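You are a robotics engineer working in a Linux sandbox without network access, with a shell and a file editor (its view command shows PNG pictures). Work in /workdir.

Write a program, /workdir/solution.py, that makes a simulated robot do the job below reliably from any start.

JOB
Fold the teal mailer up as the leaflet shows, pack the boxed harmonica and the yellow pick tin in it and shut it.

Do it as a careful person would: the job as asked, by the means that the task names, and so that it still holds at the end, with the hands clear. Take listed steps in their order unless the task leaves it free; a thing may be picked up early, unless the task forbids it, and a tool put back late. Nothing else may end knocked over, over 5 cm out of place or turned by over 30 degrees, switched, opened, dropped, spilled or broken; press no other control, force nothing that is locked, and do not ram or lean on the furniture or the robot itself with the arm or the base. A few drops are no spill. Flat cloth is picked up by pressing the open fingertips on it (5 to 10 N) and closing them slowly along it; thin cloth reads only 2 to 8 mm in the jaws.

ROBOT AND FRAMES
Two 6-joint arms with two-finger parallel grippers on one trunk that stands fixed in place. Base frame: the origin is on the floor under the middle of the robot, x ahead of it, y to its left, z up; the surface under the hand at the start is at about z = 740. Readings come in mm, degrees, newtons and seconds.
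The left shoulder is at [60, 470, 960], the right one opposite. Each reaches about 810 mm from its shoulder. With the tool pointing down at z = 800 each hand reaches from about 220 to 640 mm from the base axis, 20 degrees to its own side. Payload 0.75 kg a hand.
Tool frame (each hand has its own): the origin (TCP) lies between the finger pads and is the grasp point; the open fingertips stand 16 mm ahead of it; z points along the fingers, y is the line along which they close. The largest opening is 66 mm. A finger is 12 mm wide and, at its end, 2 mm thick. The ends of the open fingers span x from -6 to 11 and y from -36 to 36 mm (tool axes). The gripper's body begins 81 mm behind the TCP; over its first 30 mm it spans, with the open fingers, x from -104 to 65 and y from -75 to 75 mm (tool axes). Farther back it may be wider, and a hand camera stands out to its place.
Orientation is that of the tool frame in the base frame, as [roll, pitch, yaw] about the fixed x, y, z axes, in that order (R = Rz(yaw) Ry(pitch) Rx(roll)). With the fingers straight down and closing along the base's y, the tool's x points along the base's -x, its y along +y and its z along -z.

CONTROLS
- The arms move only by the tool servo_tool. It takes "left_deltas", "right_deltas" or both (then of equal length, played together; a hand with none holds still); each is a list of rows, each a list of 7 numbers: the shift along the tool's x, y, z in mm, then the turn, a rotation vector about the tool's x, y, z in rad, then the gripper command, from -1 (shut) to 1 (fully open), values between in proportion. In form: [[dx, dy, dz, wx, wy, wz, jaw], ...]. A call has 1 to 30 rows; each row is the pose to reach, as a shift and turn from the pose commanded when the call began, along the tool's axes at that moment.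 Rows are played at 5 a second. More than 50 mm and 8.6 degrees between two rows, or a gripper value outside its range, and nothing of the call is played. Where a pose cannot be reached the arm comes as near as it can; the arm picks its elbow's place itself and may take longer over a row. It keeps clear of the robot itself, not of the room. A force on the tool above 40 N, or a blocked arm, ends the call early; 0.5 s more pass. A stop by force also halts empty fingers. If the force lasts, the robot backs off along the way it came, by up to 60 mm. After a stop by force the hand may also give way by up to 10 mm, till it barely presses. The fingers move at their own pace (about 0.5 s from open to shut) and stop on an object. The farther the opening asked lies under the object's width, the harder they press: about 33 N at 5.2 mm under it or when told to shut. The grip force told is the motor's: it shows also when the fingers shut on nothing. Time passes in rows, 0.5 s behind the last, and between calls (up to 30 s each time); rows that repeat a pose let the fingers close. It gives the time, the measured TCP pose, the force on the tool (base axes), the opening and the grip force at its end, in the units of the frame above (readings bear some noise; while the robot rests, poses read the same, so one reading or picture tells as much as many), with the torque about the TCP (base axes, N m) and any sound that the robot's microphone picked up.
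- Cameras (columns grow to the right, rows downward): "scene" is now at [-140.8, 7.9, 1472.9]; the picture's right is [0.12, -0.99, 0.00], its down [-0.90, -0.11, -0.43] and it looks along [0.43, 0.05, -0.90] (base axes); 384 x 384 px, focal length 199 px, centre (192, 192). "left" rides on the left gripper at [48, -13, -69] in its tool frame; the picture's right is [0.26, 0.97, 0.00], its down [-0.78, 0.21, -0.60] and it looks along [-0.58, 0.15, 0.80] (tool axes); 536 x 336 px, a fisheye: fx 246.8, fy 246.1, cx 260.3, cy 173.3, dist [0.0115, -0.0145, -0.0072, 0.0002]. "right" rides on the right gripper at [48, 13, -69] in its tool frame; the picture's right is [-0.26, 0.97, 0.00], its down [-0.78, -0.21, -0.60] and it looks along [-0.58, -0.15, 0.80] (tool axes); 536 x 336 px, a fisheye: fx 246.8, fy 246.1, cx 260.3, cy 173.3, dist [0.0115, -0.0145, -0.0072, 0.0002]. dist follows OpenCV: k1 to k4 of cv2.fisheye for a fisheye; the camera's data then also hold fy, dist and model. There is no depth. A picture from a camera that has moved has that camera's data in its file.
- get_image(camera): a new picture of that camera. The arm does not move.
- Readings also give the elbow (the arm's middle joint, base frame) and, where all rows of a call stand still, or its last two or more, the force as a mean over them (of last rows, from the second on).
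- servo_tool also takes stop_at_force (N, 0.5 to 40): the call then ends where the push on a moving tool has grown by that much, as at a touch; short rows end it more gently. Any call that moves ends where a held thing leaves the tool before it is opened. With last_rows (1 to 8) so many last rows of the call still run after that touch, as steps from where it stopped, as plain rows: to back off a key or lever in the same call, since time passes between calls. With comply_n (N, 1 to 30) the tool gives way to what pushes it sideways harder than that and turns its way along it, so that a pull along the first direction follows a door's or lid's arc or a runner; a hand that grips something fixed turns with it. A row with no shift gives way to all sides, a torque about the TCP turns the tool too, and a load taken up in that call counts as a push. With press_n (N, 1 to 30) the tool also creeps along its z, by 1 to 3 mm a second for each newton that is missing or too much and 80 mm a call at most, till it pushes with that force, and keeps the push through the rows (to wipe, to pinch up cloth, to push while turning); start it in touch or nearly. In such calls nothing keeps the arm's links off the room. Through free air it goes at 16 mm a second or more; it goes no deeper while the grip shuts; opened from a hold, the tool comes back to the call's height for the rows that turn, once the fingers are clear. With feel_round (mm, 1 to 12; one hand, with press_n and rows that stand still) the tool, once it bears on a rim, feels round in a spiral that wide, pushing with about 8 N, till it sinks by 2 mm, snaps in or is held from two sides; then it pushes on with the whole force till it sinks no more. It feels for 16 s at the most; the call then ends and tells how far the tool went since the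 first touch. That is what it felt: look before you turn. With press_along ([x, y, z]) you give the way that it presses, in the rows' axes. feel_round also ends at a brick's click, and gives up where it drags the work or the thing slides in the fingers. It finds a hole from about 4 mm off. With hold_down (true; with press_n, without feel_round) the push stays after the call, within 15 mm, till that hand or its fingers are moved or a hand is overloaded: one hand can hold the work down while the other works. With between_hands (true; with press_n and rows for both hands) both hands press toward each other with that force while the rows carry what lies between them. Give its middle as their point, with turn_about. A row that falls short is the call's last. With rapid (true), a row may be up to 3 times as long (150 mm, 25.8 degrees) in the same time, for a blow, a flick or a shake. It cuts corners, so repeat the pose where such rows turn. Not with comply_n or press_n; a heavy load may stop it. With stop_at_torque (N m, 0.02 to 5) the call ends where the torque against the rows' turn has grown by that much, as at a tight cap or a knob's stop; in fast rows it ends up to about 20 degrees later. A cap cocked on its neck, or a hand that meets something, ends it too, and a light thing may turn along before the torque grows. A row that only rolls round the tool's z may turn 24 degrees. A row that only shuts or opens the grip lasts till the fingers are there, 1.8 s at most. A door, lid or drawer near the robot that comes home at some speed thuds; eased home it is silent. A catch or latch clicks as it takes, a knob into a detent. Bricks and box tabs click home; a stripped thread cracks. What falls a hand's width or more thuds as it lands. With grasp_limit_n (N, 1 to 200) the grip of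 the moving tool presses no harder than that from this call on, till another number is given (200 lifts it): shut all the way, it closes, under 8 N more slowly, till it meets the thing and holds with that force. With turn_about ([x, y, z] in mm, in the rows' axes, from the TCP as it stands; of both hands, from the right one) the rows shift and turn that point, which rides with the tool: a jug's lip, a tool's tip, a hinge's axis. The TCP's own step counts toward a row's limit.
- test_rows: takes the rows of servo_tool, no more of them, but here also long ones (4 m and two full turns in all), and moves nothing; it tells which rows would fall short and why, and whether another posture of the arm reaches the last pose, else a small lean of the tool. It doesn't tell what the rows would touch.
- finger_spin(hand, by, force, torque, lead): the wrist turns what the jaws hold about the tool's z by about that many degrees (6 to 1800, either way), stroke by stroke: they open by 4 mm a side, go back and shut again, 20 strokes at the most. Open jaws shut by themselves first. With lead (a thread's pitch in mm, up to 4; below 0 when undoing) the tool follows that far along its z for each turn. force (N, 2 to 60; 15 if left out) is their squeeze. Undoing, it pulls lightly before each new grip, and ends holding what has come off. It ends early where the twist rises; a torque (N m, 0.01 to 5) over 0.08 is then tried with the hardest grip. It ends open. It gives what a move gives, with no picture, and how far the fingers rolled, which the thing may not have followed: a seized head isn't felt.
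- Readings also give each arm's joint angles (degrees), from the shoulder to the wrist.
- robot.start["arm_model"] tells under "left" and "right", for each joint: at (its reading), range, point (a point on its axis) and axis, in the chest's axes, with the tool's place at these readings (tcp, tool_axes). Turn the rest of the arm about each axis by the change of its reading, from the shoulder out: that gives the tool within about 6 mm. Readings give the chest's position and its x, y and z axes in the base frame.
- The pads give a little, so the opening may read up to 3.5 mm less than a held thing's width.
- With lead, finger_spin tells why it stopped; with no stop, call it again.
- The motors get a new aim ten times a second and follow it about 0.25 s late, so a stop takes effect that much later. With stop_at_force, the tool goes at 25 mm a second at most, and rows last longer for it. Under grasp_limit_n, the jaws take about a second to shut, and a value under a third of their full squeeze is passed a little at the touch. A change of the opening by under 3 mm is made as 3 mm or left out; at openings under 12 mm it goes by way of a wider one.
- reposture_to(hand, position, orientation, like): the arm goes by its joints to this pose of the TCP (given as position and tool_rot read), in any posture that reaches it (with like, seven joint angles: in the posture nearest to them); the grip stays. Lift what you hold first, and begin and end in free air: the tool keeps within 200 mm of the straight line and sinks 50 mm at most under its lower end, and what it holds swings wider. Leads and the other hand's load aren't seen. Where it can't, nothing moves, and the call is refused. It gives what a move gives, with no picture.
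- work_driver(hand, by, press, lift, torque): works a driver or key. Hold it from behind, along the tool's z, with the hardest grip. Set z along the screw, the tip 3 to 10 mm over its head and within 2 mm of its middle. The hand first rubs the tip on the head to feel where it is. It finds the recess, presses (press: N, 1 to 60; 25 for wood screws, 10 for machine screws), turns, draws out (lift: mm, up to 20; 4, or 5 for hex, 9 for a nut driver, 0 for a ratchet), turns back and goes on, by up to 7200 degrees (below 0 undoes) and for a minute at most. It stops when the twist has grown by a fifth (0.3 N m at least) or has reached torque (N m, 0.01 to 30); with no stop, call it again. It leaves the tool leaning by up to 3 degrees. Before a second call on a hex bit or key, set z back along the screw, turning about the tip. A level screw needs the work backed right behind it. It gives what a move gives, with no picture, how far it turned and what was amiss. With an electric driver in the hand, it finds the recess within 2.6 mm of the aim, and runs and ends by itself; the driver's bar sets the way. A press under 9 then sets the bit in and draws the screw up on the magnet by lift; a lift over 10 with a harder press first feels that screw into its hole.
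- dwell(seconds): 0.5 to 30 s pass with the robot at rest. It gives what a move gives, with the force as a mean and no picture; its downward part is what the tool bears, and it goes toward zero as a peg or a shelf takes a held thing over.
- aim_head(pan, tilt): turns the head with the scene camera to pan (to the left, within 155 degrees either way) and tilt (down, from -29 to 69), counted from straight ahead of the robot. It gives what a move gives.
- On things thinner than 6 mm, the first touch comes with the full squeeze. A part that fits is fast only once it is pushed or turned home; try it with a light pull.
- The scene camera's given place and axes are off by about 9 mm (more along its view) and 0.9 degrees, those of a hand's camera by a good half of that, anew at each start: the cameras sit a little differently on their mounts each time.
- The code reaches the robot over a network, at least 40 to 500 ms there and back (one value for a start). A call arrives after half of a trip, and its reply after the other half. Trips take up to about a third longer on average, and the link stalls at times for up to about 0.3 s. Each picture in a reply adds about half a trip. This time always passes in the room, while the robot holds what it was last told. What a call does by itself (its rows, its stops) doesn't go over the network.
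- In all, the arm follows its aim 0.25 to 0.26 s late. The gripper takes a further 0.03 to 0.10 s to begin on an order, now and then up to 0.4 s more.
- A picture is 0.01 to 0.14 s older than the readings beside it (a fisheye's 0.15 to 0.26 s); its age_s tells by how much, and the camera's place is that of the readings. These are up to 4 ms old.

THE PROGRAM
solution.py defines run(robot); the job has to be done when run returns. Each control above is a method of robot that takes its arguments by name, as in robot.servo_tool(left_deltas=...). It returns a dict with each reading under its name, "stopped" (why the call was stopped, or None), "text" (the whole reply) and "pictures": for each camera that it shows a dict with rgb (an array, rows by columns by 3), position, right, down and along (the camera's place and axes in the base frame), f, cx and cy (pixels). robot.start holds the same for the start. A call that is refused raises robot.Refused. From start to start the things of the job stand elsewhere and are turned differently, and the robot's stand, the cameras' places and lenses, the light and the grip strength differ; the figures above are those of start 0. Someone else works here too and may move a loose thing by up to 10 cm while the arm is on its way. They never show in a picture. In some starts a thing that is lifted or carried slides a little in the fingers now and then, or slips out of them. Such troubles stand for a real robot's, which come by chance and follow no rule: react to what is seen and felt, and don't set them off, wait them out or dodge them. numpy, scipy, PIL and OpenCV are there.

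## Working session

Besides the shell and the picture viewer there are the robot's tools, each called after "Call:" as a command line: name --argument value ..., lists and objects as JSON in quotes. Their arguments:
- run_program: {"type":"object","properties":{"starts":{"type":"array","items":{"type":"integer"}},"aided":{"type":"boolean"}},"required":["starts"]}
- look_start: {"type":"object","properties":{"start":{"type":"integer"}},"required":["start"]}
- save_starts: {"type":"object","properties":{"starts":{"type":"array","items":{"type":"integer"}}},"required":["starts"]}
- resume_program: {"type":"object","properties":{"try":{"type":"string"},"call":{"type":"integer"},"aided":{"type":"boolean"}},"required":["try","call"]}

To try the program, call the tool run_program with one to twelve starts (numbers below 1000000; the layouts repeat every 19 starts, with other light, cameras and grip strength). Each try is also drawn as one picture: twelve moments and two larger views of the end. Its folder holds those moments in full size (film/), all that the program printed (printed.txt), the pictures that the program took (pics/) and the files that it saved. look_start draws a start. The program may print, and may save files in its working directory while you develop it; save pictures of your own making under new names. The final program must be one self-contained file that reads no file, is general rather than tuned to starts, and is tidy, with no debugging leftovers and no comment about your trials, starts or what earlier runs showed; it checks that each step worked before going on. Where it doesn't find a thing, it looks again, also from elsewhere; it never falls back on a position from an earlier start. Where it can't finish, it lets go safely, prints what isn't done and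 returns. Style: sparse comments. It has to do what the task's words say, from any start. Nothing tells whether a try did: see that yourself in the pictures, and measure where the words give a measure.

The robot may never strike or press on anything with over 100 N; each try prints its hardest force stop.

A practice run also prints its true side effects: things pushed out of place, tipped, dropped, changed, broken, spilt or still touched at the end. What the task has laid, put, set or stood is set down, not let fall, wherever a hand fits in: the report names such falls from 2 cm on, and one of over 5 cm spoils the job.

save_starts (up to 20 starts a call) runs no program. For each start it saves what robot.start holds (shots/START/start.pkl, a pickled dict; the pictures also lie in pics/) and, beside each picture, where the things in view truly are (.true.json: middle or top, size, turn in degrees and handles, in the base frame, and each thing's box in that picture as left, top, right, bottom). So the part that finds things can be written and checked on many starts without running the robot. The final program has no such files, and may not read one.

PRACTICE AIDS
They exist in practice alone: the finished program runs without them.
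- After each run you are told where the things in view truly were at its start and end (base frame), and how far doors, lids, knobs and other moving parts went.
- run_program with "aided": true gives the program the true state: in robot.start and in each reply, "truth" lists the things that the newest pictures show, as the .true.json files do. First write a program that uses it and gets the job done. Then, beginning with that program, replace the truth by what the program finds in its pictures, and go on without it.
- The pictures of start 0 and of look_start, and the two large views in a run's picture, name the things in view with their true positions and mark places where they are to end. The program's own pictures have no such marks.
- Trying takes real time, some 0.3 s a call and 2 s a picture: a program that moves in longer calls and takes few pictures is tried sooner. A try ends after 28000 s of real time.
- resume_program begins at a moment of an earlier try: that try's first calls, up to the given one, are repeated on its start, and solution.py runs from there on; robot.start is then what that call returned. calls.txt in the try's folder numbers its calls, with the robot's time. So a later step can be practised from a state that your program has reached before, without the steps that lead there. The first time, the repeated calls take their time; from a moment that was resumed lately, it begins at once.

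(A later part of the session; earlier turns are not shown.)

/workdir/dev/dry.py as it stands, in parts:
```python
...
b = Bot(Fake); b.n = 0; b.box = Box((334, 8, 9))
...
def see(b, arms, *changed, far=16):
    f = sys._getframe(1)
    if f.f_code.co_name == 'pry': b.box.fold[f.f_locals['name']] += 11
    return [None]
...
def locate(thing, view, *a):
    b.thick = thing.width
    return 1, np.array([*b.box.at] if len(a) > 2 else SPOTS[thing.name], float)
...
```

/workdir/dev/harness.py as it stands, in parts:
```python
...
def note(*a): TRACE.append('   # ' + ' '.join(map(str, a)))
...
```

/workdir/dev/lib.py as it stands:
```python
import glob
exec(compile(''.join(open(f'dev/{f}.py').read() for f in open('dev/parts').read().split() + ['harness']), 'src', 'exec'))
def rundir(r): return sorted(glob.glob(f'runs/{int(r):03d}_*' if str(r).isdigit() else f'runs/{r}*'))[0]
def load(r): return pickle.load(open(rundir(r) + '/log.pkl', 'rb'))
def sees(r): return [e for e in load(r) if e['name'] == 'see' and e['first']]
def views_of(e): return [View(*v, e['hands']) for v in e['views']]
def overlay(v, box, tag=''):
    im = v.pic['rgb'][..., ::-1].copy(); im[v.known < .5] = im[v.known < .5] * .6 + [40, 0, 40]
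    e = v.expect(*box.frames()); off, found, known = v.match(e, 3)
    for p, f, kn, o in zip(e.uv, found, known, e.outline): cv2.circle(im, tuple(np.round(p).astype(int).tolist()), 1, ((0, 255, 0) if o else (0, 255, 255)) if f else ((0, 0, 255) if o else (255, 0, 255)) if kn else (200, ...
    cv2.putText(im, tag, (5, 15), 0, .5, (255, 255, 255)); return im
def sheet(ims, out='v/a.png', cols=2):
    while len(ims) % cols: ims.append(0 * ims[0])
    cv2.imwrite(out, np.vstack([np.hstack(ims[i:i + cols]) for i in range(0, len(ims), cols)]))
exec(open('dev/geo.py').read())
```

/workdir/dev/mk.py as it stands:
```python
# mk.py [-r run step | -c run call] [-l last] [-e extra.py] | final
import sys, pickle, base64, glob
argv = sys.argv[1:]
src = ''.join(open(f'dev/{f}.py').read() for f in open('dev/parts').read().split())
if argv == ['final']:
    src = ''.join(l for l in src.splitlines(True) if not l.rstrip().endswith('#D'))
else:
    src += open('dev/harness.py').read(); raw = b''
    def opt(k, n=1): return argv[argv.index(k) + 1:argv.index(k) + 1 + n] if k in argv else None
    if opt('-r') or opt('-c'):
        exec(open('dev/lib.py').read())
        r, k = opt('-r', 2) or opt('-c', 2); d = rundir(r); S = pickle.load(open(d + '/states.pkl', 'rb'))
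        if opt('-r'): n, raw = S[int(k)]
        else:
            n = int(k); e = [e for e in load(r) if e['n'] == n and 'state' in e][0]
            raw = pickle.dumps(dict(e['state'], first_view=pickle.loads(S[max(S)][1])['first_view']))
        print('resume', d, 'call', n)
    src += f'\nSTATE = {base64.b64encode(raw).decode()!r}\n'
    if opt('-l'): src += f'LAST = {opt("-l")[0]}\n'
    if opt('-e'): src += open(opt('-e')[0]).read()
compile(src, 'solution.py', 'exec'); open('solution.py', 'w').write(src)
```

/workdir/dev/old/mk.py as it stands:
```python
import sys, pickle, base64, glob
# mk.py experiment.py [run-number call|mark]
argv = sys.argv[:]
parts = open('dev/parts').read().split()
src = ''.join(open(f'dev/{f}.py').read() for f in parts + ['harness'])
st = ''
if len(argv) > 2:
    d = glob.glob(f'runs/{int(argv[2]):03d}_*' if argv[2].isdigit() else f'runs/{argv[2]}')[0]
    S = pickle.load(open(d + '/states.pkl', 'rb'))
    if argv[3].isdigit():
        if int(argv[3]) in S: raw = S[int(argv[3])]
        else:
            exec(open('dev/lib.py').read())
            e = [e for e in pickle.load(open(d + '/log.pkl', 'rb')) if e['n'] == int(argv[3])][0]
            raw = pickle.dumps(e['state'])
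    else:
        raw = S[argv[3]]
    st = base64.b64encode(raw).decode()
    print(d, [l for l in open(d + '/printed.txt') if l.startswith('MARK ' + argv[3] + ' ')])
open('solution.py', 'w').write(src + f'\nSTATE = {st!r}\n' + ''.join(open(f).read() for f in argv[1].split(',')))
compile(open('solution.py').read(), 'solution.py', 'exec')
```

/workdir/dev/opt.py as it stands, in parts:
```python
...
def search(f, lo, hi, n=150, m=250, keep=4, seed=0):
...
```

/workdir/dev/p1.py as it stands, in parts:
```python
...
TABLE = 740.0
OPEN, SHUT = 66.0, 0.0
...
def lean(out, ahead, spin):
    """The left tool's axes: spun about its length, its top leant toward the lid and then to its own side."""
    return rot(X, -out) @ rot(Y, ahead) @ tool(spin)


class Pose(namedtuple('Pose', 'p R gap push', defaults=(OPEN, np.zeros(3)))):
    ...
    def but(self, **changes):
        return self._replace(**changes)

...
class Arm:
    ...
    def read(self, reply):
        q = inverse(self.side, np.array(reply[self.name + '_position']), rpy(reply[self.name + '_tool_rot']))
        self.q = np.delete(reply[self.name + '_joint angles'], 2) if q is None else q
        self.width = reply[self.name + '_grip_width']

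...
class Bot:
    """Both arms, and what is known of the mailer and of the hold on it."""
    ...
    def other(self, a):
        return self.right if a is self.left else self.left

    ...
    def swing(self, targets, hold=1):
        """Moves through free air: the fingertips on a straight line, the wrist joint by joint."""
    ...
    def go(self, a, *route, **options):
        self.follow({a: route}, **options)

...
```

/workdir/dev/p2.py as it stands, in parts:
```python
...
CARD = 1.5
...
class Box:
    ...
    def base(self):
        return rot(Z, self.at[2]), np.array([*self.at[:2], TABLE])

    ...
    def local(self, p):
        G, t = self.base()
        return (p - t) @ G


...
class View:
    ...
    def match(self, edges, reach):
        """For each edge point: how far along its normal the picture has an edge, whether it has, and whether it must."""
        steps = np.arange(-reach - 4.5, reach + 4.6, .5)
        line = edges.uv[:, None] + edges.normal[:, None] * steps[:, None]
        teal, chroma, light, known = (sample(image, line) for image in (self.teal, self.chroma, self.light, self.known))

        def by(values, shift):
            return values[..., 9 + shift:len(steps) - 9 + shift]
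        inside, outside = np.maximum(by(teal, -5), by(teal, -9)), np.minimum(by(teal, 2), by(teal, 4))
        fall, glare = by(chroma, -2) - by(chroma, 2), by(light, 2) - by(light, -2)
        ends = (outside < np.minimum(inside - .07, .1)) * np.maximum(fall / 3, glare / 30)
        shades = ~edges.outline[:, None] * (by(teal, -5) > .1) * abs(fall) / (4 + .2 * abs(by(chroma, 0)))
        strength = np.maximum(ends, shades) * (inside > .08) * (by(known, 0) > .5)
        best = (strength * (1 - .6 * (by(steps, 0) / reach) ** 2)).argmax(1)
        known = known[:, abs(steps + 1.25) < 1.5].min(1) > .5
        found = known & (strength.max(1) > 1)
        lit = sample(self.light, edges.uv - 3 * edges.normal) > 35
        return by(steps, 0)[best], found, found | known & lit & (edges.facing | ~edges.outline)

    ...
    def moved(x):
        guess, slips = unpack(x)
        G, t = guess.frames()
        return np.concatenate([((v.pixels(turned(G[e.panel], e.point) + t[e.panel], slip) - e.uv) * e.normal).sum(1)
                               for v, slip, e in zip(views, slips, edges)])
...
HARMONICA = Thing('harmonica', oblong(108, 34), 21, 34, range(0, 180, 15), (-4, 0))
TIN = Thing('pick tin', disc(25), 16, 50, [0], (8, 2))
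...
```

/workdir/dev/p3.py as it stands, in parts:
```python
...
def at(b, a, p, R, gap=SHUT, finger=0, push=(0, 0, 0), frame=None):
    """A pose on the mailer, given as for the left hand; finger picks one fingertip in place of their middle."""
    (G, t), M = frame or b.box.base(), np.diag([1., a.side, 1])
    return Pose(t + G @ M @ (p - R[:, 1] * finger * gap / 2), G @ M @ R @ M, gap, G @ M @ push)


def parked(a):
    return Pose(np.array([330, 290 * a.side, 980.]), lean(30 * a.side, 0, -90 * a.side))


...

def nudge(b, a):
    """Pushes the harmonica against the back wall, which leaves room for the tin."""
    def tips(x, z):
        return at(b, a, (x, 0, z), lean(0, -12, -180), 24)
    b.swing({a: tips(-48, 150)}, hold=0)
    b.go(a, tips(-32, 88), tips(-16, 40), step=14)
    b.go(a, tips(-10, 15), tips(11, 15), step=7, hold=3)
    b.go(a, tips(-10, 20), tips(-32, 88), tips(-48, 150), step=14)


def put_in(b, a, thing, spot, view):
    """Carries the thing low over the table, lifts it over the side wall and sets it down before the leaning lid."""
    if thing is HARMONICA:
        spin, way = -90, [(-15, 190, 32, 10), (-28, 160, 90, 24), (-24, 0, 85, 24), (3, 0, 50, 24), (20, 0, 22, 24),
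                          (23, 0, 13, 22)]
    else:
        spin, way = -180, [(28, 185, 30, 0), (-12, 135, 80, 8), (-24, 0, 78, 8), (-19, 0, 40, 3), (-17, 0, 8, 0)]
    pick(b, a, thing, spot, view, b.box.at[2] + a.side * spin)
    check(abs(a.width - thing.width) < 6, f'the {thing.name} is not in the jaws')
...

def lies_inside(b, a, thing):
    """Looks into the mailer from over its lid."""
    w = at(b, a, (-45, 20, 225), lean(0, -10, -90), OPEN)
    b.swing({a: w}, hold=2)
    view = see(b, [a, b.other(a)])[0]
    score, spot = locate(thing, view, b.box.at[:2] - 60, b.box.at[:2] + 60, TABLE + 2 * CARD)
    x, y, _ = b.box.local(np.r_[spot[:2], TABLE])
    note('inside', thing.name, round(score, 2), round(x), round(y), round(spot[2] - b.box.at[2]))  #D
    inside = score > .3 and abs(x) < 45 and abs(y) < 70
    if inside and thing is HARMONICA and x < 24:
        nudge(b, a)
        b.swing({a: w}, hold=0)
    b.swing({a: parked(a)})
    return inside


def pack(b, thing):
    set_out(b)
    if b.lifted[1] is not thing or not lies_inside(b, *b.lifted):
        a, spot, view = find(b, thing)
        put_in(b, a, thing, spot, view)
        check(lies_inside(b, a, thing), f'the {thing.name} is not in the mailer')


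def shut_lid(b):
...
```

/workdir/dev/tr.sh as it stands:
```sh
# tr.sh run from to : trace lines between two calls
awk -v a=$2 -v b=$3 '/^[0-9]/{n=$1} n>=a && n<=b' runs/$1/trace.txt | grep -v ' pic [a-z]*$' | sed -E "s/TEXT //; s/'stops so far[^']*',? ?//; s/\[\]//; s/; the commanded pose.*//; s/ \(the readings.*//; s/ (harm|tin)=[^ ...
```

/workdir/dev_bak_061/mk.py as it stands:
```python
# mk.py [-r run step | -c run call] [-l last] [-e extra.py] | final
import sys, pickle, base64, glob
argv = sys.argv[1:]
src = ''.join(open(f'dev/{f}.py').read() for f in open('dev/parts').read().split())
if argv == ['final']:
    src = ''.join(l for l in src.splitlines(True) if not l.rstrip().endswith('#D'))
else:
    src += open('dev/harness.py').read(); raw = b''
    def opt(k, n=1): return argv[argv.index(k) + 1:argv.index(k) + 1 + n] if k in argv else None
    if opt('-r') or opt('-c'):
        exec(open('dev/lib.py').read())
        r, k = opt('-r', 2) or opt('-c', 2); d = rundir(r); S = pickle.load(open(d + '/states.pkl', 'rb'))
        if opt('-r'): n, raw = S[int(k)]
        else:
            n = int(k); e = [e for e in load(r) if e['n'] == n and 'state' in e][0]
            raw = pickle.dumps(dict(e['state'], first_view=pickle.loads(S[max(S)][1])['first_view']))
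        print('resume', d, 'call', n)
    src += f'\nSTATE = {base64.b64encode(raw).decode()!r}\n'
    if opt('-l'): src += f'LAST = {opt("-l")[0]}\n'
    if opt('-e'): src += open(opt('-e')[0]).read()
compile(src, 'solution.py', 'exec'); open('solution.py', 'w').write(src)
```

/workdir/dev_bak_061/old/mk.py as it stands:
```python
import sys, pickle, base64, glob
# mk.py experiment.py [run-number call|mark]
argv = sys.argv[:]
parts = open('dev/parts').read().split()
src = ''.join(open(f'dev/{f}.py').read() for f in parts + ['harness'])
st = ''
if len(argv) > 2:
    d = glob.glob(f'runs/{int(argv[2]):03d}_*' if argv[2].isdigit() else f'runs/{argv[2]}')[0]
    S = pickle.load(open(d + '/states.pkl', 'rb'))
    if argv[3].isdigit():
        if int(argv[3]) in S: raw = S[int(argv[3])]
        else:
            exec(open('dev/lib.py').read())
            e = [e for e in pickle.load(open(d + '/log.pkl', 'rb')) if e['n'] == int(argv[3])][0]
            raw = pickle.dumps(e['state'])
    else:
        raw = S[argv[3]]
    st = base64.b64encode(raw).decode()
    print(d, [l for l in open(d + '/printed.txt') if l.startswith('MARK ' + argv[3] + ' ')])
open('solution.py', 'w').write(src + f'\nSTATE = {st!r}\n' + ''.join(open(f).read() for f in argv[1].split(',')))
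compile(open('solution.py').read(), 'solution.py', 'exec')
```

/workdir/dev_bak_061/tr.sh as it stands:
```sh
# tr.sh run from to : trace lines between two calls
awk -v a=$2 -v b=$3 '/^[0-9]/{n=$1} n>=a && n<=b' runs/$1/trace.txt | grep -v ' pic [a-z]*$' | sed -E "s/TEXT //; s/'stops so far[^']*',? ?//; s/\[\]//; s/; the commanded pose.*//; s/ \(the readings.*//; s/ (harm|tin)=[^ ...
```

```bash
cd /workdir && python3 - <<'E'
s=open('dev/p3.py').read()
def rep(old,new):
    global s
    assert s.count(old)==1, old
    s=s.replace(old,new)
i,j=s.index('def nudge('),s.index('def put_in(')
s=s[:i]+'''def reach_in(b, a, start, work, end):
    """Takes the fingers down into the mailer, slowly through the places (x, y, z, downward force) and out again."""
    def tips(x, y, z, force=0):
        return at(b, a, (x, y, z), lean(0, -12, -180), 24, push=-force * Z)
    b.swing({a: tips(-48, 0, 150)}, hold=0)
    b.go(a, tips(-32, 0, 88), tips(*start), step=14)
    b.go(a, *[tips(*place) for place in work], step=7, hold=3)
    b.go(a, tips(*end), tips(-32, 0, 88), tips(-48, 0, 150), step=14)


def nudge(b, a):
    """Pushes the harmonica against the back wall, which leaves room for the tin."""
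    reach_in(b, a, (-16, 0, 40), [(-10, 0, 15), (11, 0, 15)], (-10, 0, 20))


def shove(b, a, thing, now, to):
    """Slides a thing in the mailer by pressing on its top."""
    start, top = np.clip(now - [5, 0], [-24, -40], [12, 40]), 2 * CARD + thing.height
    end = np.minimum(start + to - now, [13, 40])
    reach_in(b, a, (*start, top + 12), [(*start, top), (*start, top, 4), (*end, top, 4)], (*end, top + 12))


'''+s[j:]
i,j=s.index('def lies_inside('),s.index('def pack(')
s=s[:i]+'''def lies_inside(b, a, thing):
    """Looks into the mailer from over its lid, and moves the thing if it is in the way of the flaps or of the tin."""
    for last in (False, False, False, True):
        b.swing({a: at(b, a, (-45, 20, 225), lean(0, -10, -90), OPEN)}, hold=2)
        view = see(b, [a, b.other(a)])[0]
        score, spot = locate(thing, view, b.box.at[:2] - 70, b.box.at[:2] + 70, TABLE + 2 * CARD)
        x, y = now = b.box.local(np.r_[spot[:2], TABLE])[:2] * [1, a.side]
        note('inside', thing.name, round(score, 2), round(x), round(y), round(spot[2] - b.box.at[2]))  #D
        inside = score > .3 and abs(x) < 45 and abs(y) < 70
        if last or not inside:
            break
        if thing is HARMONICA and (x < 13 or abs(y) > 17):
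            shove(b, a, thing, now, (max(x, 20), 0))
        elif thing is HARMONICA and x < 23:
            nudge(b, a)
        elif thing is TIN and (x < -23 or abs(y) > 45):
            shove(b, a, thing, now, (-15, 0))
        else:
            break
    b.swing({a: parked(a)})
    return inside


'''+s[j:]
open('dev/p3.py','w').write(s)
E
cat > /tmp/e.py <<'E'
_reach = Bot.reach; DROPS = {'left': 1, 'right': 1}
def reach(s, a, w, *k, **kw):
    _reach(s, a, w, *k, **kw)
    if sys._getframe(1).f_code.co_name == 'put_in' and DROPS[a.name]:
        DROPS[a.name] = 0
        s.go(a, w.moved(s.box.base()[0] @ [-3, 18, 0]), hold=1)
        s.go(a, a.goal.but(gap=66), hold=3, grasp_limit_n=200); s.go(a, w, hold=3)
Bot.reach = reach
E
python3 dev/dry.py 'FING=True; LIM=8; steps(99,10); QUIET=False; shove(b,b.left,HARMONICA,np.array([-30,20]),(20,0)); shove(b,b.left,HARMONICA,np.array([30,-25]),(30,0)); shove(b,b.right,TIN,np.array([-27,52]),(-15,0))'; python3 dev/mk.py -r 064_start37 10 -e /tmp/e.py
```

```text
298 reach_in:1462 l 13 {'l:f+/front': 2, 'l:f-/front': 2, 'l:cam/lid': 7}
304 reach_in:1460 r 11 {'r:f-/ocam': -13, 'r:mount/obody': -10, 'r:f+/of+': -7, 'r:f+/orail': -8, 'r:f+/ocam': 9, 'r:f-/of+': 9, 'r:f-/of-': -7, 'r:f-/orail': -7, 'r:rail/of+': -1, 'r:rail/of-': -1, 'r:rail/orail': -9, 'r:rail/ocam': -8, 'r:rail/obody': -6, 'r:mount/omount': -14, 'r:mount/oarm': -13, 'r:arm/oarm': -13, 'r:arm/obody': -28, 'r:cam/ocam': -5, 'r:body/orail': 0, 'r:body/ocam': 14, 'r:body/obody': -26, 'r:rail/oarm': 12, 'r:arm/orail': 12, 'r:arm/omount': 0, 'r:cam/of+': 10, 'r:cam/of-': 10, 'r:cam/obody': 14, 'r:body/oarm': -7}
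305 reach_in:1461 r 11 {'r:f+/of+': -10, 'r:f+/orail': 11, 'r:f+/ocam': 11, 'r:f-/of-': -10, 'r:f-/orail': 11, 'r:f-/ocam': 11, 'r:rail/of+': -11, 'r:rail/of-': -11, 'r:rail/orail': -12, 'r:rail/obody': 12, 'r:mount/omount': -12, 'r:mount/oarm': 0, 'r:arm/orail': 3, 'r:arm/omount': 0, 'r:arm/oarm': -12, 'r:arm/obody': -7, 'r:cam/of+': 11, 'r:cam/of-': 11, 'r:cam/ocam': -12, 'r:body/of+': -9, 'r:body/of-': -9, 'r:body/orail': -13, 'r:body/oarm': -7, 'r:body/ocam': 5, 'r:body/obody': -28, 'r:arm/of+': -6, 'r:arm/of-': -4, 'r:f-/of+': 15, 'r:f+/front': 2, 'r:f-/front': 2, 'r:cam/right wing': 6}
306 reach_in:1462 r 14 {'r:f+/front': -3, 'r:f-/front': -3, 'r:rail/of+': 5, 'r:rail/of-': 5, 'r:arm/of+': 0, 'r:cam/right wing': 6, 'r:body/of+': -10, 'r:body/orail': -12, 'r:body/ocam': -1, 'r:body/obody': 8, 'r:body/of-': -5, 'r:arm/of-': -2}
307 reach_in:1463 r 11 {'r:rail/of+': -11, 'r:rail/of-': -11, 'r:arm/of+': -4, 'r:arm/of-': -9, 'r:body/of+': -11, 'r:body/of-': -9, 'r:body/orail': -12, 'r:body/ocam': -3, 'r:body/obody': -28, 'r:f+/of+': -10, 'r:f-/of-': -10, 'r:arm/orail': 3, 'r:body/oarm': -7, 'r:mount/omount': -12, 'r:arm/omount': 0, 'r:arm/oarm': -12, 'r:arm/obody': -7, 'r:f+/orail': -1, 'r:f+/ocam': 11, 'r:f-/orail': -1, 'r:f-/ocam': 11, 'r:rail/orail': -12, 'r:rail/obody': 0, 'r:mount/oarm': 0, 'r:cam/of+': 10, 'r:cam/of-': 10, 'r:cam/ocam': -12, 'r:rail/oarm': 12, 'r:cam/obody': 14}
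resume runs/064_start37 call 397
```

```bash
cd /workdir && sed -i 's/np.clip(now - \[5, 0\], \[-24, -40\], \[12, 40\])/np.clip(now - [5, 0], [-20, -36], [12, 36])/; s/np.minimum(start + to - now, \[13, 40\])/np.clip(start + to - now, [-20, -36], [13, 36])/' dev/p3.py && python3 dev/mk.py -r 064_start37 10 -e /tmp/e.py
```

```text
resume runs/064_start37 call 397
```

Call:
resume_program --try "064_start37" --call 397 --aided true

```text
start 37: the program ran to its end; ended at 1099 s after 161 calls; force stops 0; side effects: fan picks was dropped, not set down; yellow pick tin was let fall 5 cm into its place; picture: runs/066_start37/film.png
truly, at the start (base frame, mm): teal mailer middle [321.0, 45.0, 741.0], turned -58.0 degrees; boxed harmonica middle [449.0, 335.0, 750.0], turned -115.0 degrees; teal mailer inside top [325.0, 48.0, 743.0], turned -58.0 degrees; yellow pick tin middle [335.0, -280.0, 748.0], turned -90.0 degrees; teal mailer left lid wing middle [411.0, 218.0, 741.0], turned to 0.0 degrees (shut 90.0, open 0.0); teal mailer left back ear middle [334.0, 181.0, 741.0], turned to 0.0 degrees (shut 90.0, open 0.0); teal mailer lid middle [463.0, 133.0, 741.0], turned to -0.0 degrees (shut 90.0, open 0.0); teal mailer back wall middle [393.0, 90.0, 741.0], turned to -0.0 degrees (shut 90.0, open 0.0); teal mailer left outer wall middle [259.0, 147.0, 741.0], turned to -0.0 degrees (shut 90.0, open 0.0); teal mailer left wall top middle [241.0, 175.0, 741.0], turned to 0.0 degrees (shut 90.0, open 0.0); teal mailer left inner wall middle [223.0, 204.0, 741.0], turned to 0.0 degrees (shut 90.0, open 0.0); teal mailer tuck flap middle [530.0, 174.0, 741.0], turned to -0.0 degrees (shut 90.0, open 0.0); teal mailer right front ear middle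 [308.0, -90.0, 741.0], turned to -0.0 degrees (shut 90.0, open 0.0); teal mailer right wall top middle [402.0, -85.0, 741.0], turned to 0.0 degrees (shut 90.0, open 0.0); teal mailer right outer wall middle [384.0, -56.0, 741.0], turned to -0.0 degrees (shut 90.0, open 0.0); teal mailer right inner wall middle [419.0, -113.0, 741.0], turned to 0.0 degrees (shut 90.0, open 0.0)
truly, at the end (base frame, mm): teal mailer right wall top middle [250.0, -103.0, 802.0], turned to 93.5 degrees (shut 90.0, open 0.0); teal mailer right outer wall middle [248.0, -106.0, 772.0], turned to 89.6 degrees (shut 90.0, open 0.0); teal mailer right lid wing middle [256.0, -96.0, 778.0], turned to 93.4 degrees (shut 90.0, open 0.0); teal mailer right inner wall middle [252.0, -100.0, 772.0], turned to 85.8 degrees (shut 90.0, open 0.0); teal mailer left wall top middle [336.0, 44.0, 802.0], turned to 92.4 degrees (shut 90.0, open 0.0); teal mailer back wall middle [339.0, -56.0, 772.0], turned to 91.2 degrees (shut 90.0, open 0.0); teal mailer lid middle [293.0, -30.0, 800.0], turned to 91.3 degrees (shut 90.0, open 0.0); teal mailer left outer wall middle [338.0, 47.0, 772.0], turned to 89.6 degrees (shut 90.0, open 0.0); teal mailer left inner wall middle [334.0, 40.0, 772.0], turned to 87.0 degrees (shut 90.0, open 0.0); orange t-shirt middle [556.0, -435.0, 776.0], its own corners (two of the hem, then the upper outer ends) [[560.0, -514.0, 745.0], [552.0, -442.0, 745.0], [654.0, -386.0, 745.0], [479.0, -490.0, 745.0]], the middle of its top edge [578.0, -351.0, 749.0], 20% lying open; shirt basket middle [565.0, -438.0, 785.0], turned 0.0 degrees; teal mailer front wall middle [247.0, -2.0, 772.0], turned to 89.2 degrees (shut 90.0, open 0.0)
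truly, parts that move: teal mailer left lid wing turns from 90 (shut) to 0 (open) degrees: 0 at the start, -1.5 to 161.4 on the way, 94.2 at the end; teal mailer left back ear turns from 90 (shut) to 0 (open) degrees: 0 at the start, -31.4 to 148.2 on the way, 89.5 at the end; teal mailer lid turns from 90 (shut) to 0 (open) degrees: -0 at the start, -29.1 to 91.3 on the way, 91.3 at the end; teal mailer back wall turns from 90 (shut) to 0 (open) degrees: -0 at the start, -0 to 146 on the way, 91.2 at the end; teal mailer left outer wall turns from 90 (shut) to 0 (open) degrees: -0 at the start, -1.4 to 90.4 on the way, 89.6 at the end; teal mailer left wall top turns from 90 (shut) to 0 (open) degrees: 0 at the start, 0 to 99.3 on the way, 92.4 at the end; teal mailer left inner wall turns from 90 (shut) to 0 (open) degrees: 0 at the start, 0 to 107.6 on the way, 87 at the end; teal mailer tuck flap turns from 90 (shut) to 0 (open) degrees: -0 at the start, -0 to 119.8 on the way, 88.3 at the end
Trying to pack the harmonica: the harmonica has slipped out of the jaws
 at call 431
Trying to pack the pick tin: the pick tin has slipped out of the jaws
 at call 500
END
```

```bash
cd /workdir && d=$(basename $(ls -d runs/*_start37 | tail -1)); bash dev/tr.sh $d 415 600 1 | grep -vE 'settle|release|survey|shut_lid|pick:|find:|hover' | grep -E 'harm|tin|#|==' | cut -c1-150 | head -90
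```

```text
   # close 1.0 [456.5 342.1  67.9] turn 180 room 203
421 put_in:1495 l5:-53,404,30 e1,2,0 w33.3 harm=456/343/776/-112/0
422 put_in:1497 l8:-16,191,29 e-1,1,-3 w33.3 harm=382/142/775/-120/10
423 put_in:1499 pic right harm=383/142/775/-120/10
   # see 1 far16 113/124-1 305,-33,-30 jump -2,1,0 err 2,-1,0
424 put_in:1501 l3:-29,162,88 e-1,2,-2 w33.3 harm=356/124/833/-120/24
425 put_in:1502 l8:-23,3,84 e1,3,-1 w33.3 harm=281/-17/829/-120/24
429 put_in:1502 l2:-25,22,83 e2,4,-2 w33.3 harm=289/0/828/-120/24
430 put_in:1502 l4:-26,23,83 e1,5,-2 w66.0 harm=302/-4/753/-124/0
   # TROUBLE the harmonica has slipped out of the jaws
   # see 2 far16 370/386-3 307,-34,-30 jump 0,0,0 err 4,-2,0 *F=90(90) *B=90(90) *lid=-14(-14) *tuck=57(56) *Lw=92(94) *Rw=92(94)
   # see 2 far16 300/317-2 309,-34,-30 jump 3,0,0 err 6,-2,0
   # inside harmonica 1.0 -15 21 86
452 reach_in:1462 l12:14,3,26 e1,3,2 w24.0 box=304/-34/-30/0/0 harm=319/-42/753/-124/0
   # see 2 far16 328/342-2 310,-37,-30 jump 0,-3,0 err 5,-3,0 lid=-17(-14)
   # inside harmonica 0.78 16 -1 85
459 reach_in:1462 l10:11,0,17 e0,0,2 w24.3 box=309/-37/-29/0/0 harm=336/-52/753/-120/0
   # see 2 far16 303/317-2 314,-39,-29 jump 5,-3,0 err 5,-2,0 B=93(90) lid=-18(-13)
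   # inside harmonica 0.79 31 -2 91
== 11 pack the pick tin (after call 464)
   # see 2 far16 370/385-2 312,-39,-29 jump -2,1,0 err 3,-2,0
   # see 1 far0 110/112-0 314,-39,-29 jump 2,-1,0 err 5,-2,0
473 grasp:978 l4:-28,85,44 e1,0,0 w8.4 box=309/-37/-29/1/0 harm=336/-52/754/-120/0
474 take:995 l6:-38,86,44 e-1,-1,0 w8.4 box=298/-30/-30/1/0 harm=325/-45/754/-121/0
   # see 2 far16 369/387-4 301,-34,-30 jump -4,-2,0 err 4,-2,0
   # glimpse 0.73 [ 317.2 -281.8    0.3]
   # close 1.0 [ 337.4 -282.7    0.2] turn 150 room 54
493 put_in:1495 r5:158,-197,30 e1,-1,0 w48.6 tin=335/-283/774/-91/0
494 put_in:1497 r5:27,-184,29 e-1,1,-1 w48.6 tin=229/-207/772/-92/0
   # see 1 far16 158/163-1 303,-36,-30 jump 2,-2,0 err 6,-4,0
496 put_in:1501 r4:-13,-135,79 e-1,0,-1 w48.6 tin=218/-144/821/-92/8
497 put_in:1502 r7:-23,-1,79 e1,-1,1 w48.6 tin=276/-23/820/-92/8
498 put_in:1502 r2:-27,17,80 e0,-1,2 w48.6 tin=282/-5/821/-92/8
499 put_in:1502 r4:-27,18,81 e0,0,3 w65.7 tin=285/-7/751/-94/0
   # TROUBLE the pick tin has slipped out of the jaws
512 retreat:1618 r14:153,-206,240 e-1,0,0 w65.7 lid=-13 tin=284/-7/751/-94/0 tuck=54
   # see 2 far16 376/394-5 300,-34,-30 jump 0,0,0 err 3,-2,0 *F=89(90) *B=90(90) *lid=-13(-13) *tuck=54(54) *Lw=92(94) *Rw=92(93)
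   # see 2 far16 357/375-12 306,-35,-30 jump 6,-1,0 err 9,-3,0 F=86(90)
   # inside pick tin 0.87 -26 -17 29
521 reach_in:1462 r9:-12,4,22 e-3,4,3 w24.0 tin=284/-22/751/-94/0
522 reach_in:1463 r11:-48,0,148 e0,0,-2 w24.0 tin=284/-24/751/-94/0
   # see 2 far16 354/362-3 305,-35,-30 jump -1,0,0 err 8,-3,0 F=86(90)
   # inside pick tin 1.0 -18 -1 31
== 12 shut the lid (after call 526)
   # see 2 far16 376/395-6 300,-34,-30 jump -5,2,0 err 3,-2,0 *Lw=92(94) *Rw=93(93)
   # see 1 far16 173/178-2 299,-33,-30 jump -1,1,0 err 5,-3,1 *lid=-13(-13) *tuck=53(54)
   # see 2 far16 294/300-0 296,-32,-30 jump -2,0,0 err 3,-2,0 *lid=90(91)
```

```bash
cd /workdir && python3 dev/mk.py final && wc -l solution.py && awk 'length>120{print FILENAME": "FNR": "length}' solution.py; python3 -m pyflakes solution.py 2>&1 | head; python3 - <<'E'
import ast,re
s=open('/workdir/solution.py').read(); t=ast.parse(s)
names=[n.name for n in ast.walk(t) if isinstance(n,(ast.FunctionDef,ast.ClassDef))]
for n in t.body:
    if isinstance(n,ast.Assign):
        names+=[x.id for tg in n.targets for x in ast.walk(tg) if isinstance(x,ast.Name)]
    if isinstance(n,(ast.Import,ast.ImportFrom)): names+=[a.asname or a.name for a in n.names]
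print('unused:',[n for n in names if len(re.findall(r'\b'+n+r'\b',s))<2])
print([l for l in s.splitlines() if re.search(r'\bnote\(|\bseen\(|open\(|truth|pickle',l)])
E
grep -nE '^\s*#' solution.py
```

```text
1642 solution.py
solution.py: 581: 121
python3.13: No module named pyflakes
unused: ['run']
[]
31:# Geometry
96:# The arms
314:            # Card that slides off a finger counts as a lost grip; the jaws' opening tells a real one.
381:# The mailer
493:# Seeing
532:# Points on the card's edges as a camera sees them; outline: with no card behind them; facing: not seen edge-on.
718:# rim: points with their normals; tint: how hue and brightness tell the thing from the wood round it.
746:# Measuring the arms against the flat blank
748:# Stretches of the blank's left half whose edges stand clear.
754:# Where each hand looks from: place over the table, slant of the fingers and spin.
893:    # A blank that was moved between the pictures leaves misses or offsets that no arm has.
903:# Looking and holding
1000:# The front and back walls
1068:    # The arm is stiff along its reach, and only a push near that line keeps the finger from skidding.
1077:        # The push comes before the move, or the slanted finger digs into the table.
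1163:# The ears and the side walls
1248:    # This is how the walls spring back if the tabs do not take.
1284:        # A back wall that leans out lifts its ear into the way of the wall top.
1299:# The lid's flaps
1380:# Packing and shutting
```

```bash
cd /workdir && python3 - <<'E'
s=open('dev/p2.py').read()
old='''"""For each edge point: how far along its normal the picture has an edge, whether it has, and whether it must."""'''
assert old in s
s=s.replace(old,'''"""For each edge point: how far along its normal the picture has an edge, if it has one, and if it must."""''')
open('dev/p2.py','w').write(s)
E
python3 dev/mk.py final && awk 'length>120{print FNR}' solution.py; python3 -c "import ast;ast.parse(open('solution.py').read());print('ok')"; md5sum solution.py; cp solution.py dev/final_v1.py
```

```text
ok
d4a7cf85eddab8875616250e4f90c2df  solution.py
```

Call:
run_program --starts '[38,39,40,41,42,43,44,45,46,47]'

```text
start 38: the program ran to its end; ended at 1389 s after 573 calls; force stops 0; side effects: none; picture: runs/067_start38/film.png
truly, at the start (base frame, mm): teal mailer middle [289.0, 1.0, 741.0], turned -73.0 degrees; boxed harmonica middle [397.0, 306.0, 750.0], turned -37.0 degrees; teal mailer inside top [293.0, 2.0, 743.0], turned -73.0 degrees; yellow pick tin middle [335.0, -280.0, 748.0], turned -90.0 degrees; teal mailer right front ear middle [241.0, -127.0, 741.0], turned to -0.0 degrees (shut 90.0, open 0.0); teal mailer left outer wall middle [254.0, 114.0, 741.0], turned to -0.0 degrees (shut 90.0, open 0.0); teal mailer right outer wall middle [323.0, -113.0, 741.0], turned to -0.0 degrees (shut 90.0, open 0.0); teal mailer left wall top middle [244.0, 147.0, 741.0], turned to 0.0 degrees (shut 90.0, open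 0.0); teal mailer right wall top middle [333.0, -146.0, 741.0], turned to 0.0 degrees (shut 90.0, open 0.0); teal mailer left back ear middle [336.0, 128.0, 741.0], turned to 0.0 degrees (shut 90.0, open 0.0); teal mailer right inner wall middle [343.0, -178.0, 741.0], turned to 0.0 degrees (shut 90.0, open 0.0); teal mailer left inner wall middle [235.0, 179.0, 741.0], turned to 0.0 degrees (shut 90.0, open 0.0); teal mailer left front ear middle [178.0, 80.0, 741.0], turned to -0.0 degrees (shut 90.0, open 0.0); teal mailer front wall middle [209.0, -24.0, 741.0], turned to 0.0 degrees (shut 90.0, open 0.0); teal mailer back wall middle [369.0, 25.0, 741.0], turned to -0.0 degrees (shut 90.0, open 0.0); teal mailer right back ear middle [399.0, -79.0, 741.0], turned to 0.0 degrees (shut 90.0, open 0.0)
truly, at the end (base frame, mm): teal mailer right wall top middle [258.0, -106.0, 803.0], turned to 87.8 degrees (shut 90.0, open 0.0); teal mailer right outer wall middle [256.0, -109.0, 772.0], turned to 89.5 degrees (shut 90.0, open 0.0); teal mailer right inner wall middle [260.0, -102.0, 773.0], turned to 91.5 degrees (shut 90.0, open 0.0); teal mailer left wall top middle [343.0, 42.0, 802.0], turned to 90.7 degrees (shut 90.0, open 0.0); teal mailer back wall middle [346.0, -58.0, 772.0], turned to 91.2 degrees (shut 90.0, open 0.0); teal mailer lid middle [300.0, -32.0, 800.0], turned to 91.3 degrees (shut 90.0, open 0.0); teal mailer left outer wall middle [344.0, 45.0, 772.0], turned to 89.5 degrees (shut 90.0, open 0.0); teal mailer left inner wall middle [341.0, 39.0, 772.0], turned to 88.6 degrees (shut 90.0, open 0.0); orange t-shirt middle [556.0, -435.0, 776.0], its own corners (two of the hem, then the upper outer ends) [[560.0, -514.0, 745.0], [552.0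, -442.0, 745.0], [654.0, -386.0, 745.0], [479.0, -490.0, 745.0]], the middle of its top edge [578.0, -351.0, 749.0], 20% lying open; shirt basket middle [565.0, -438.0, 785.0], turned 0.0 degrees; teal mailer front wall middle [253.0, -5.0, 772.0], turned to 89.2 degrees (shut 90.0, open 0.0)
truly, parts that move: teal mailer right front ear turns from 90 (shut) to 0 (open) degrees: -0 at the start, -26.2 to 139.3 on the way, 89.5 at the end; teal mailer left outer wall turns from 90 (shut) to 0 (open) degrees: -0 at the start, -0.3 to 90.4 on the way, 89.5 at the end; teal mailer right outer wall turns from 90 (shut) to 0 (open) degrees: -0 at the start, -0 to 90.5 on the way, 89.5 at the end; teal mailer left wall top turns from 90 (shut) to 0 (open) degrees: 0 at the start, 0 to 99.4 on the way, 90.7 at the end; teal mailer right wall top turns from 90 (shut) to 0 (open) degrees: 0 at the start, 0 to 98.5 on the way, 87.8 at the end; teal mailer left back ear turns from 90 (shut) to 0 (open) degrees: 0 at the start, -31.4 to 143.5 on the way, 89.5 at the end; teal mailer right inner wall turns from 90 (shut) to 0 (open) degrees: 0 at the start, -0.1 to 111.4 on the way, 91.5 at the end; teal mailer left inner wall turns from 90 (shut) to 0 (open) degrees: 0 at the start, 0 to 107.3 on the way, 88.6 at the end
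Trying to raise the back wall: the left back ear panel does not come off the table
The mailer is folded, packed and shut.

start 39: the program ran to its end; ended at 1347 s after 660 calls; force stops 0; side effects: none; picture: runs/067_start39/film.png
truly, at the start (base frame, mm): teal mailer middle [297.0, -37.0, 741.0], turned -82.0 degrees; boxed harmonica middle [413.0, 382.0, 750.0], turned 81.0 degrees; teal mailer inside top [301.0, -36.0, 743.0], turned -82.0 degrees; yellow pick tin middle [335.0, -280.0, 748.0], turned -90.0 degrees; teal mailer left inner wall middle [271.0, 148.0, 741.0], turned to 0.0 degrees (shut 90.0, open 0.0); teal mailer left wall top middle [276.0, 115.0, 741.0], turned to 0.0 degrees (shut 90.0, open 0.0); teal mailer left back ear middle [364.0, 82.0, 741.0], turned to 0.0 degrees (shut 90.0, open 0.0); teal mailer left outer wall middle [280.0, 81.0, 741.0], turned to -0.0 degrees (shut 90.0, open 0.0); teal mailer left lid wing middle [448.0, 86.0, 741.0], turned to 0.0 degrees (shut 90.0, open 0.0); teal mailer right front ear middle [231.0, -156.0, 741.0], turned to -0.0 degrees (shut 90.0, open 0.0); teal mailer right outer wall middle [314.0, -154.0, 741.0], turned to -0.0 degrees (shut 90.0, open 0.0); teal mailer left front ear middle [200.0, 59.0, 741.0], turned to -0.0 degrees (shut 90.0, open 0.0); teal mailer front wall middle [215.0, -49.0, 741.0], turned to 0.0 degrees (shut 90.0, open 0.0); teal mailer right wall top middle [319.0, -188.0, 741.0], turned to 0.0 degrees (shut 90.0, open 0.0); teal mailer back wall middle [381.0, -25.0, 741.0], turned to -0.0 degrees (shut 90.0, open 0.0); teal mailer right inner wall middle [324.0, -221.0, 741.0], turned to 0.0 degrees (shut 90.0, open 0.0)
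truly, at the end (base frame, mm): teal mailer right wall top middle [259.0, -110.0, 802.0], turned to 91.7 degrees (shut 90.0, open 0.0); teal mailer right outer wall middle [258.0, -113.0, 772.0], turned to 89.6 degrees (shut 90.0, open 0.0); teal mailer right lid wing middle [265.0, -102.0, 778.0], turned to 94.7 degrees (shut 90.0, open 0.0); teal mailer right inner wall middle [261.0, -106.0, 772.0], turned to 87.6 degrees (shut 90.0, open 0.0); teal mailer left wall top middle [345.0, 38.0, 802.0], turned to 92.4 degrees (shut 90.0, open 0.0); teal mailer back wall middle [348.0, -62.0, 772.0], turned to 91.1 degrees (shut 90.0, open 0.0); teal mailer lid middle [302.0, -36.0, 800.0], turned to 91.4 degrees (shut 90.0, open 0.0); teal mailer left outer wall middle [346.0, 41.0, 772.0], turned to 89.6 degrees (shut 90.0, open 0.0); teal mailer left inner wall middle [343.0, 34.0, 772.0], turned to 86.9 degrees (shut 90.0, open 0.0); orange t-shirt middle [556.0, -435.0, 776.0], its own corners (two of the hem, then the upper outer ends) [[560.0, -514.0, 745.0], [552.0, -442.0, 745.0], [654.0, -386.0, 745.0], [479.0, -490.0, 745.0]], the middle of its top edge [578.0, -351.0, 749.0], 20% lying open; shirt basket middle [565.0, -438.0, 785.0], turned 0.0 degrees; teal mailer front wall middle [255.0, -9.0, 772.0], turned to 89.2 degrees (shut 90.0, open 0.0)
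truly, parts that move: teal mailer left inner wall turns from 90 (shut) to 0 (open) degrees: 0 at the start, 0 to 108.6 on the way, 86.9 at the end; teal mailer left wall top turns from 90 (shut) to 0 (open) degrees: 0 at the start, 0 to 99.3 on the way, 92.4 at the end; teal mailer left back ear turns from 90 (shut) to 0 (open) degrees: 0 at the start, -31.9 to 146.9 on the way, 89.5 at the end; teal mailer left outer wall turns from 90 (shut) to 0 (open) degrees: -0 at the start, -0 to 90.4 on the way, 89.6 at the end; teal mailer left lid wing turns from 90 (shut) to 0 (open) degrees: 0 at the start, -1.3 to 161.2 on the way, 94.6 at the end; teal mailer right front ear turns from 90 (shut) to 0 (open) degrees: -0 at the start, -31.3 to 141.8 on the way, 89.5 at the end; teal mailer right outer wall turns from 90 (shut) to 0 (open) degrees: -0 at the start, -0 to 90.5 on the way, 89.6 at the end; teal mailer left front ear turns from 90 (shut) to 0 (open) degrees: -0 at the start, -31.3 to 147.3 on the way, 89.5 at the end
Trying to raise the back wall: the left back ear panel does not come off the table
Trying to raise the back wall: the left back ear panel does not come off the table
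The mailer is folded, packed and shut.

start 40: the program ran to its end; ended at 1038 s after 516 calls; force stops 0; side effects: none; picture: runs/067_start40/film.png
truly, at the start (base frame, mm): teal mailer middle [242.0, -18.0, 741.0], turned -93.0 degrees; boxed harmonica middle [350.0, 326.0, 750.0], turned 125.0 degrees; teal mailer inside top [246.0, -18.0, 743.0], turned -93.0 degrees; yellow pick tin middle [285.0, -280.0, 748.0], turned -90.0 degrees; teal mailer left back ear middle [330.0, 86.0, 741.0], turned to 0.0 degrees (shut 90.0, open 0.0); teal mailer left wall top middle [250.0, 134.0, 741.0], turned to 0.0 degrees (shut 90.0, open 0.0); teal mailer left inner wall middle [251.0, 168.0, 741.0], turned to 0.0 degrees (shut 90.0, open 0.0); teal mailer left outer wall middle [248.0, 101.0, 741.0], turned to -0.0 degrees (shut 90.0, open 0.0); teal mailer right back ear middle [319.0, -131.0, 741.0], turned to 0.0 degrees (shut 90.0, open 0.0); teal mailer left lid wing middle [413.0, 72.0, 741.0], turned to 0.0 degrees (shut 90.0, open 0.0); teal mailer right outer wall middle [236.0, -137.0, 741.0], turned to -0.0 degrees (shut 90.0, open 0.0); teal mailer right lid wing middle [403.0, -126.0, 741.0], turned to 0.0 degrees (shut 90.0, open 0.0); teal mailer right wall top middle [234.0, -171.0, 741.0], turned to 0.0 degrees (shut 90.0, open 0.0); teal mailer right inner wall middle [232.0, -204.0, 741.0], turned to 0.0 degrees (shut 90.0, open 0.0); teal mailer back wall middle [326.0, -23.0, 741.0], turned to -0.0 degrees (shut 90.0, open 0.0); teal mailer left front ear middle [165.0, 94.0, 741.0], turned to -0.0 degrees (shut 90.0, open 0.0)
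truly, at the end (base frame, mm): teal mailer right wall top middle [255.0, -108.0, 802.0], turned to 91.6 degrees (shut 90.0, open 0.0); teal mailer right outer wall middle [254.0, -111.0, 772.0], turned to 89.6 degrees (shut 90.0, open 0.0); teal mailer right lid wing middle [261.0, -100.0, 778.0], turned to 95.3 degrees (shut 90.0, open 0.0); teal mailer left wall top middle [340.0, 40.0, 803.0], turned to 89.4 degrees (shut 90.0, open 0.0); orange t-shirt middle [506.0, -435.0, 776.0], its own corners (two of the hem, then the upper outer ends) [[510.0, -514.0, 745.0], [502.0, -442.0, 745.0], [604.0, -386.0, 745.0], [429.0, -490.0, 745.0]], the middle of its top edge [528.0, -351.0, 749.0], 20% lying open; teal mailer back wall middle [344.0, -60.0, 772.0], turned to 91.3 degrees (shut 90.0, open 0.0); teal mailer lid middle [298.0, -34.0, 800.0], turned to 91.3 degrees (shut 90.0, open 0.0); shirt basket middle [515.0, -438.0, 785.0], turned 0.0 degrees; teal mailer left outer wall middle [342.0, 43.0, 772.0], turned to 89.5 degrees (shut 90.0, open 0.0); teal mailer left inner wall middle [338.0, 37.0, 773.0], turned to 89.9 degrees (shut 90.0, open 0.0); teal mailer front wall middle [251.0, -7.0, 772.0], turned to 89.2 degrees (shut 90.0, open 0.0)
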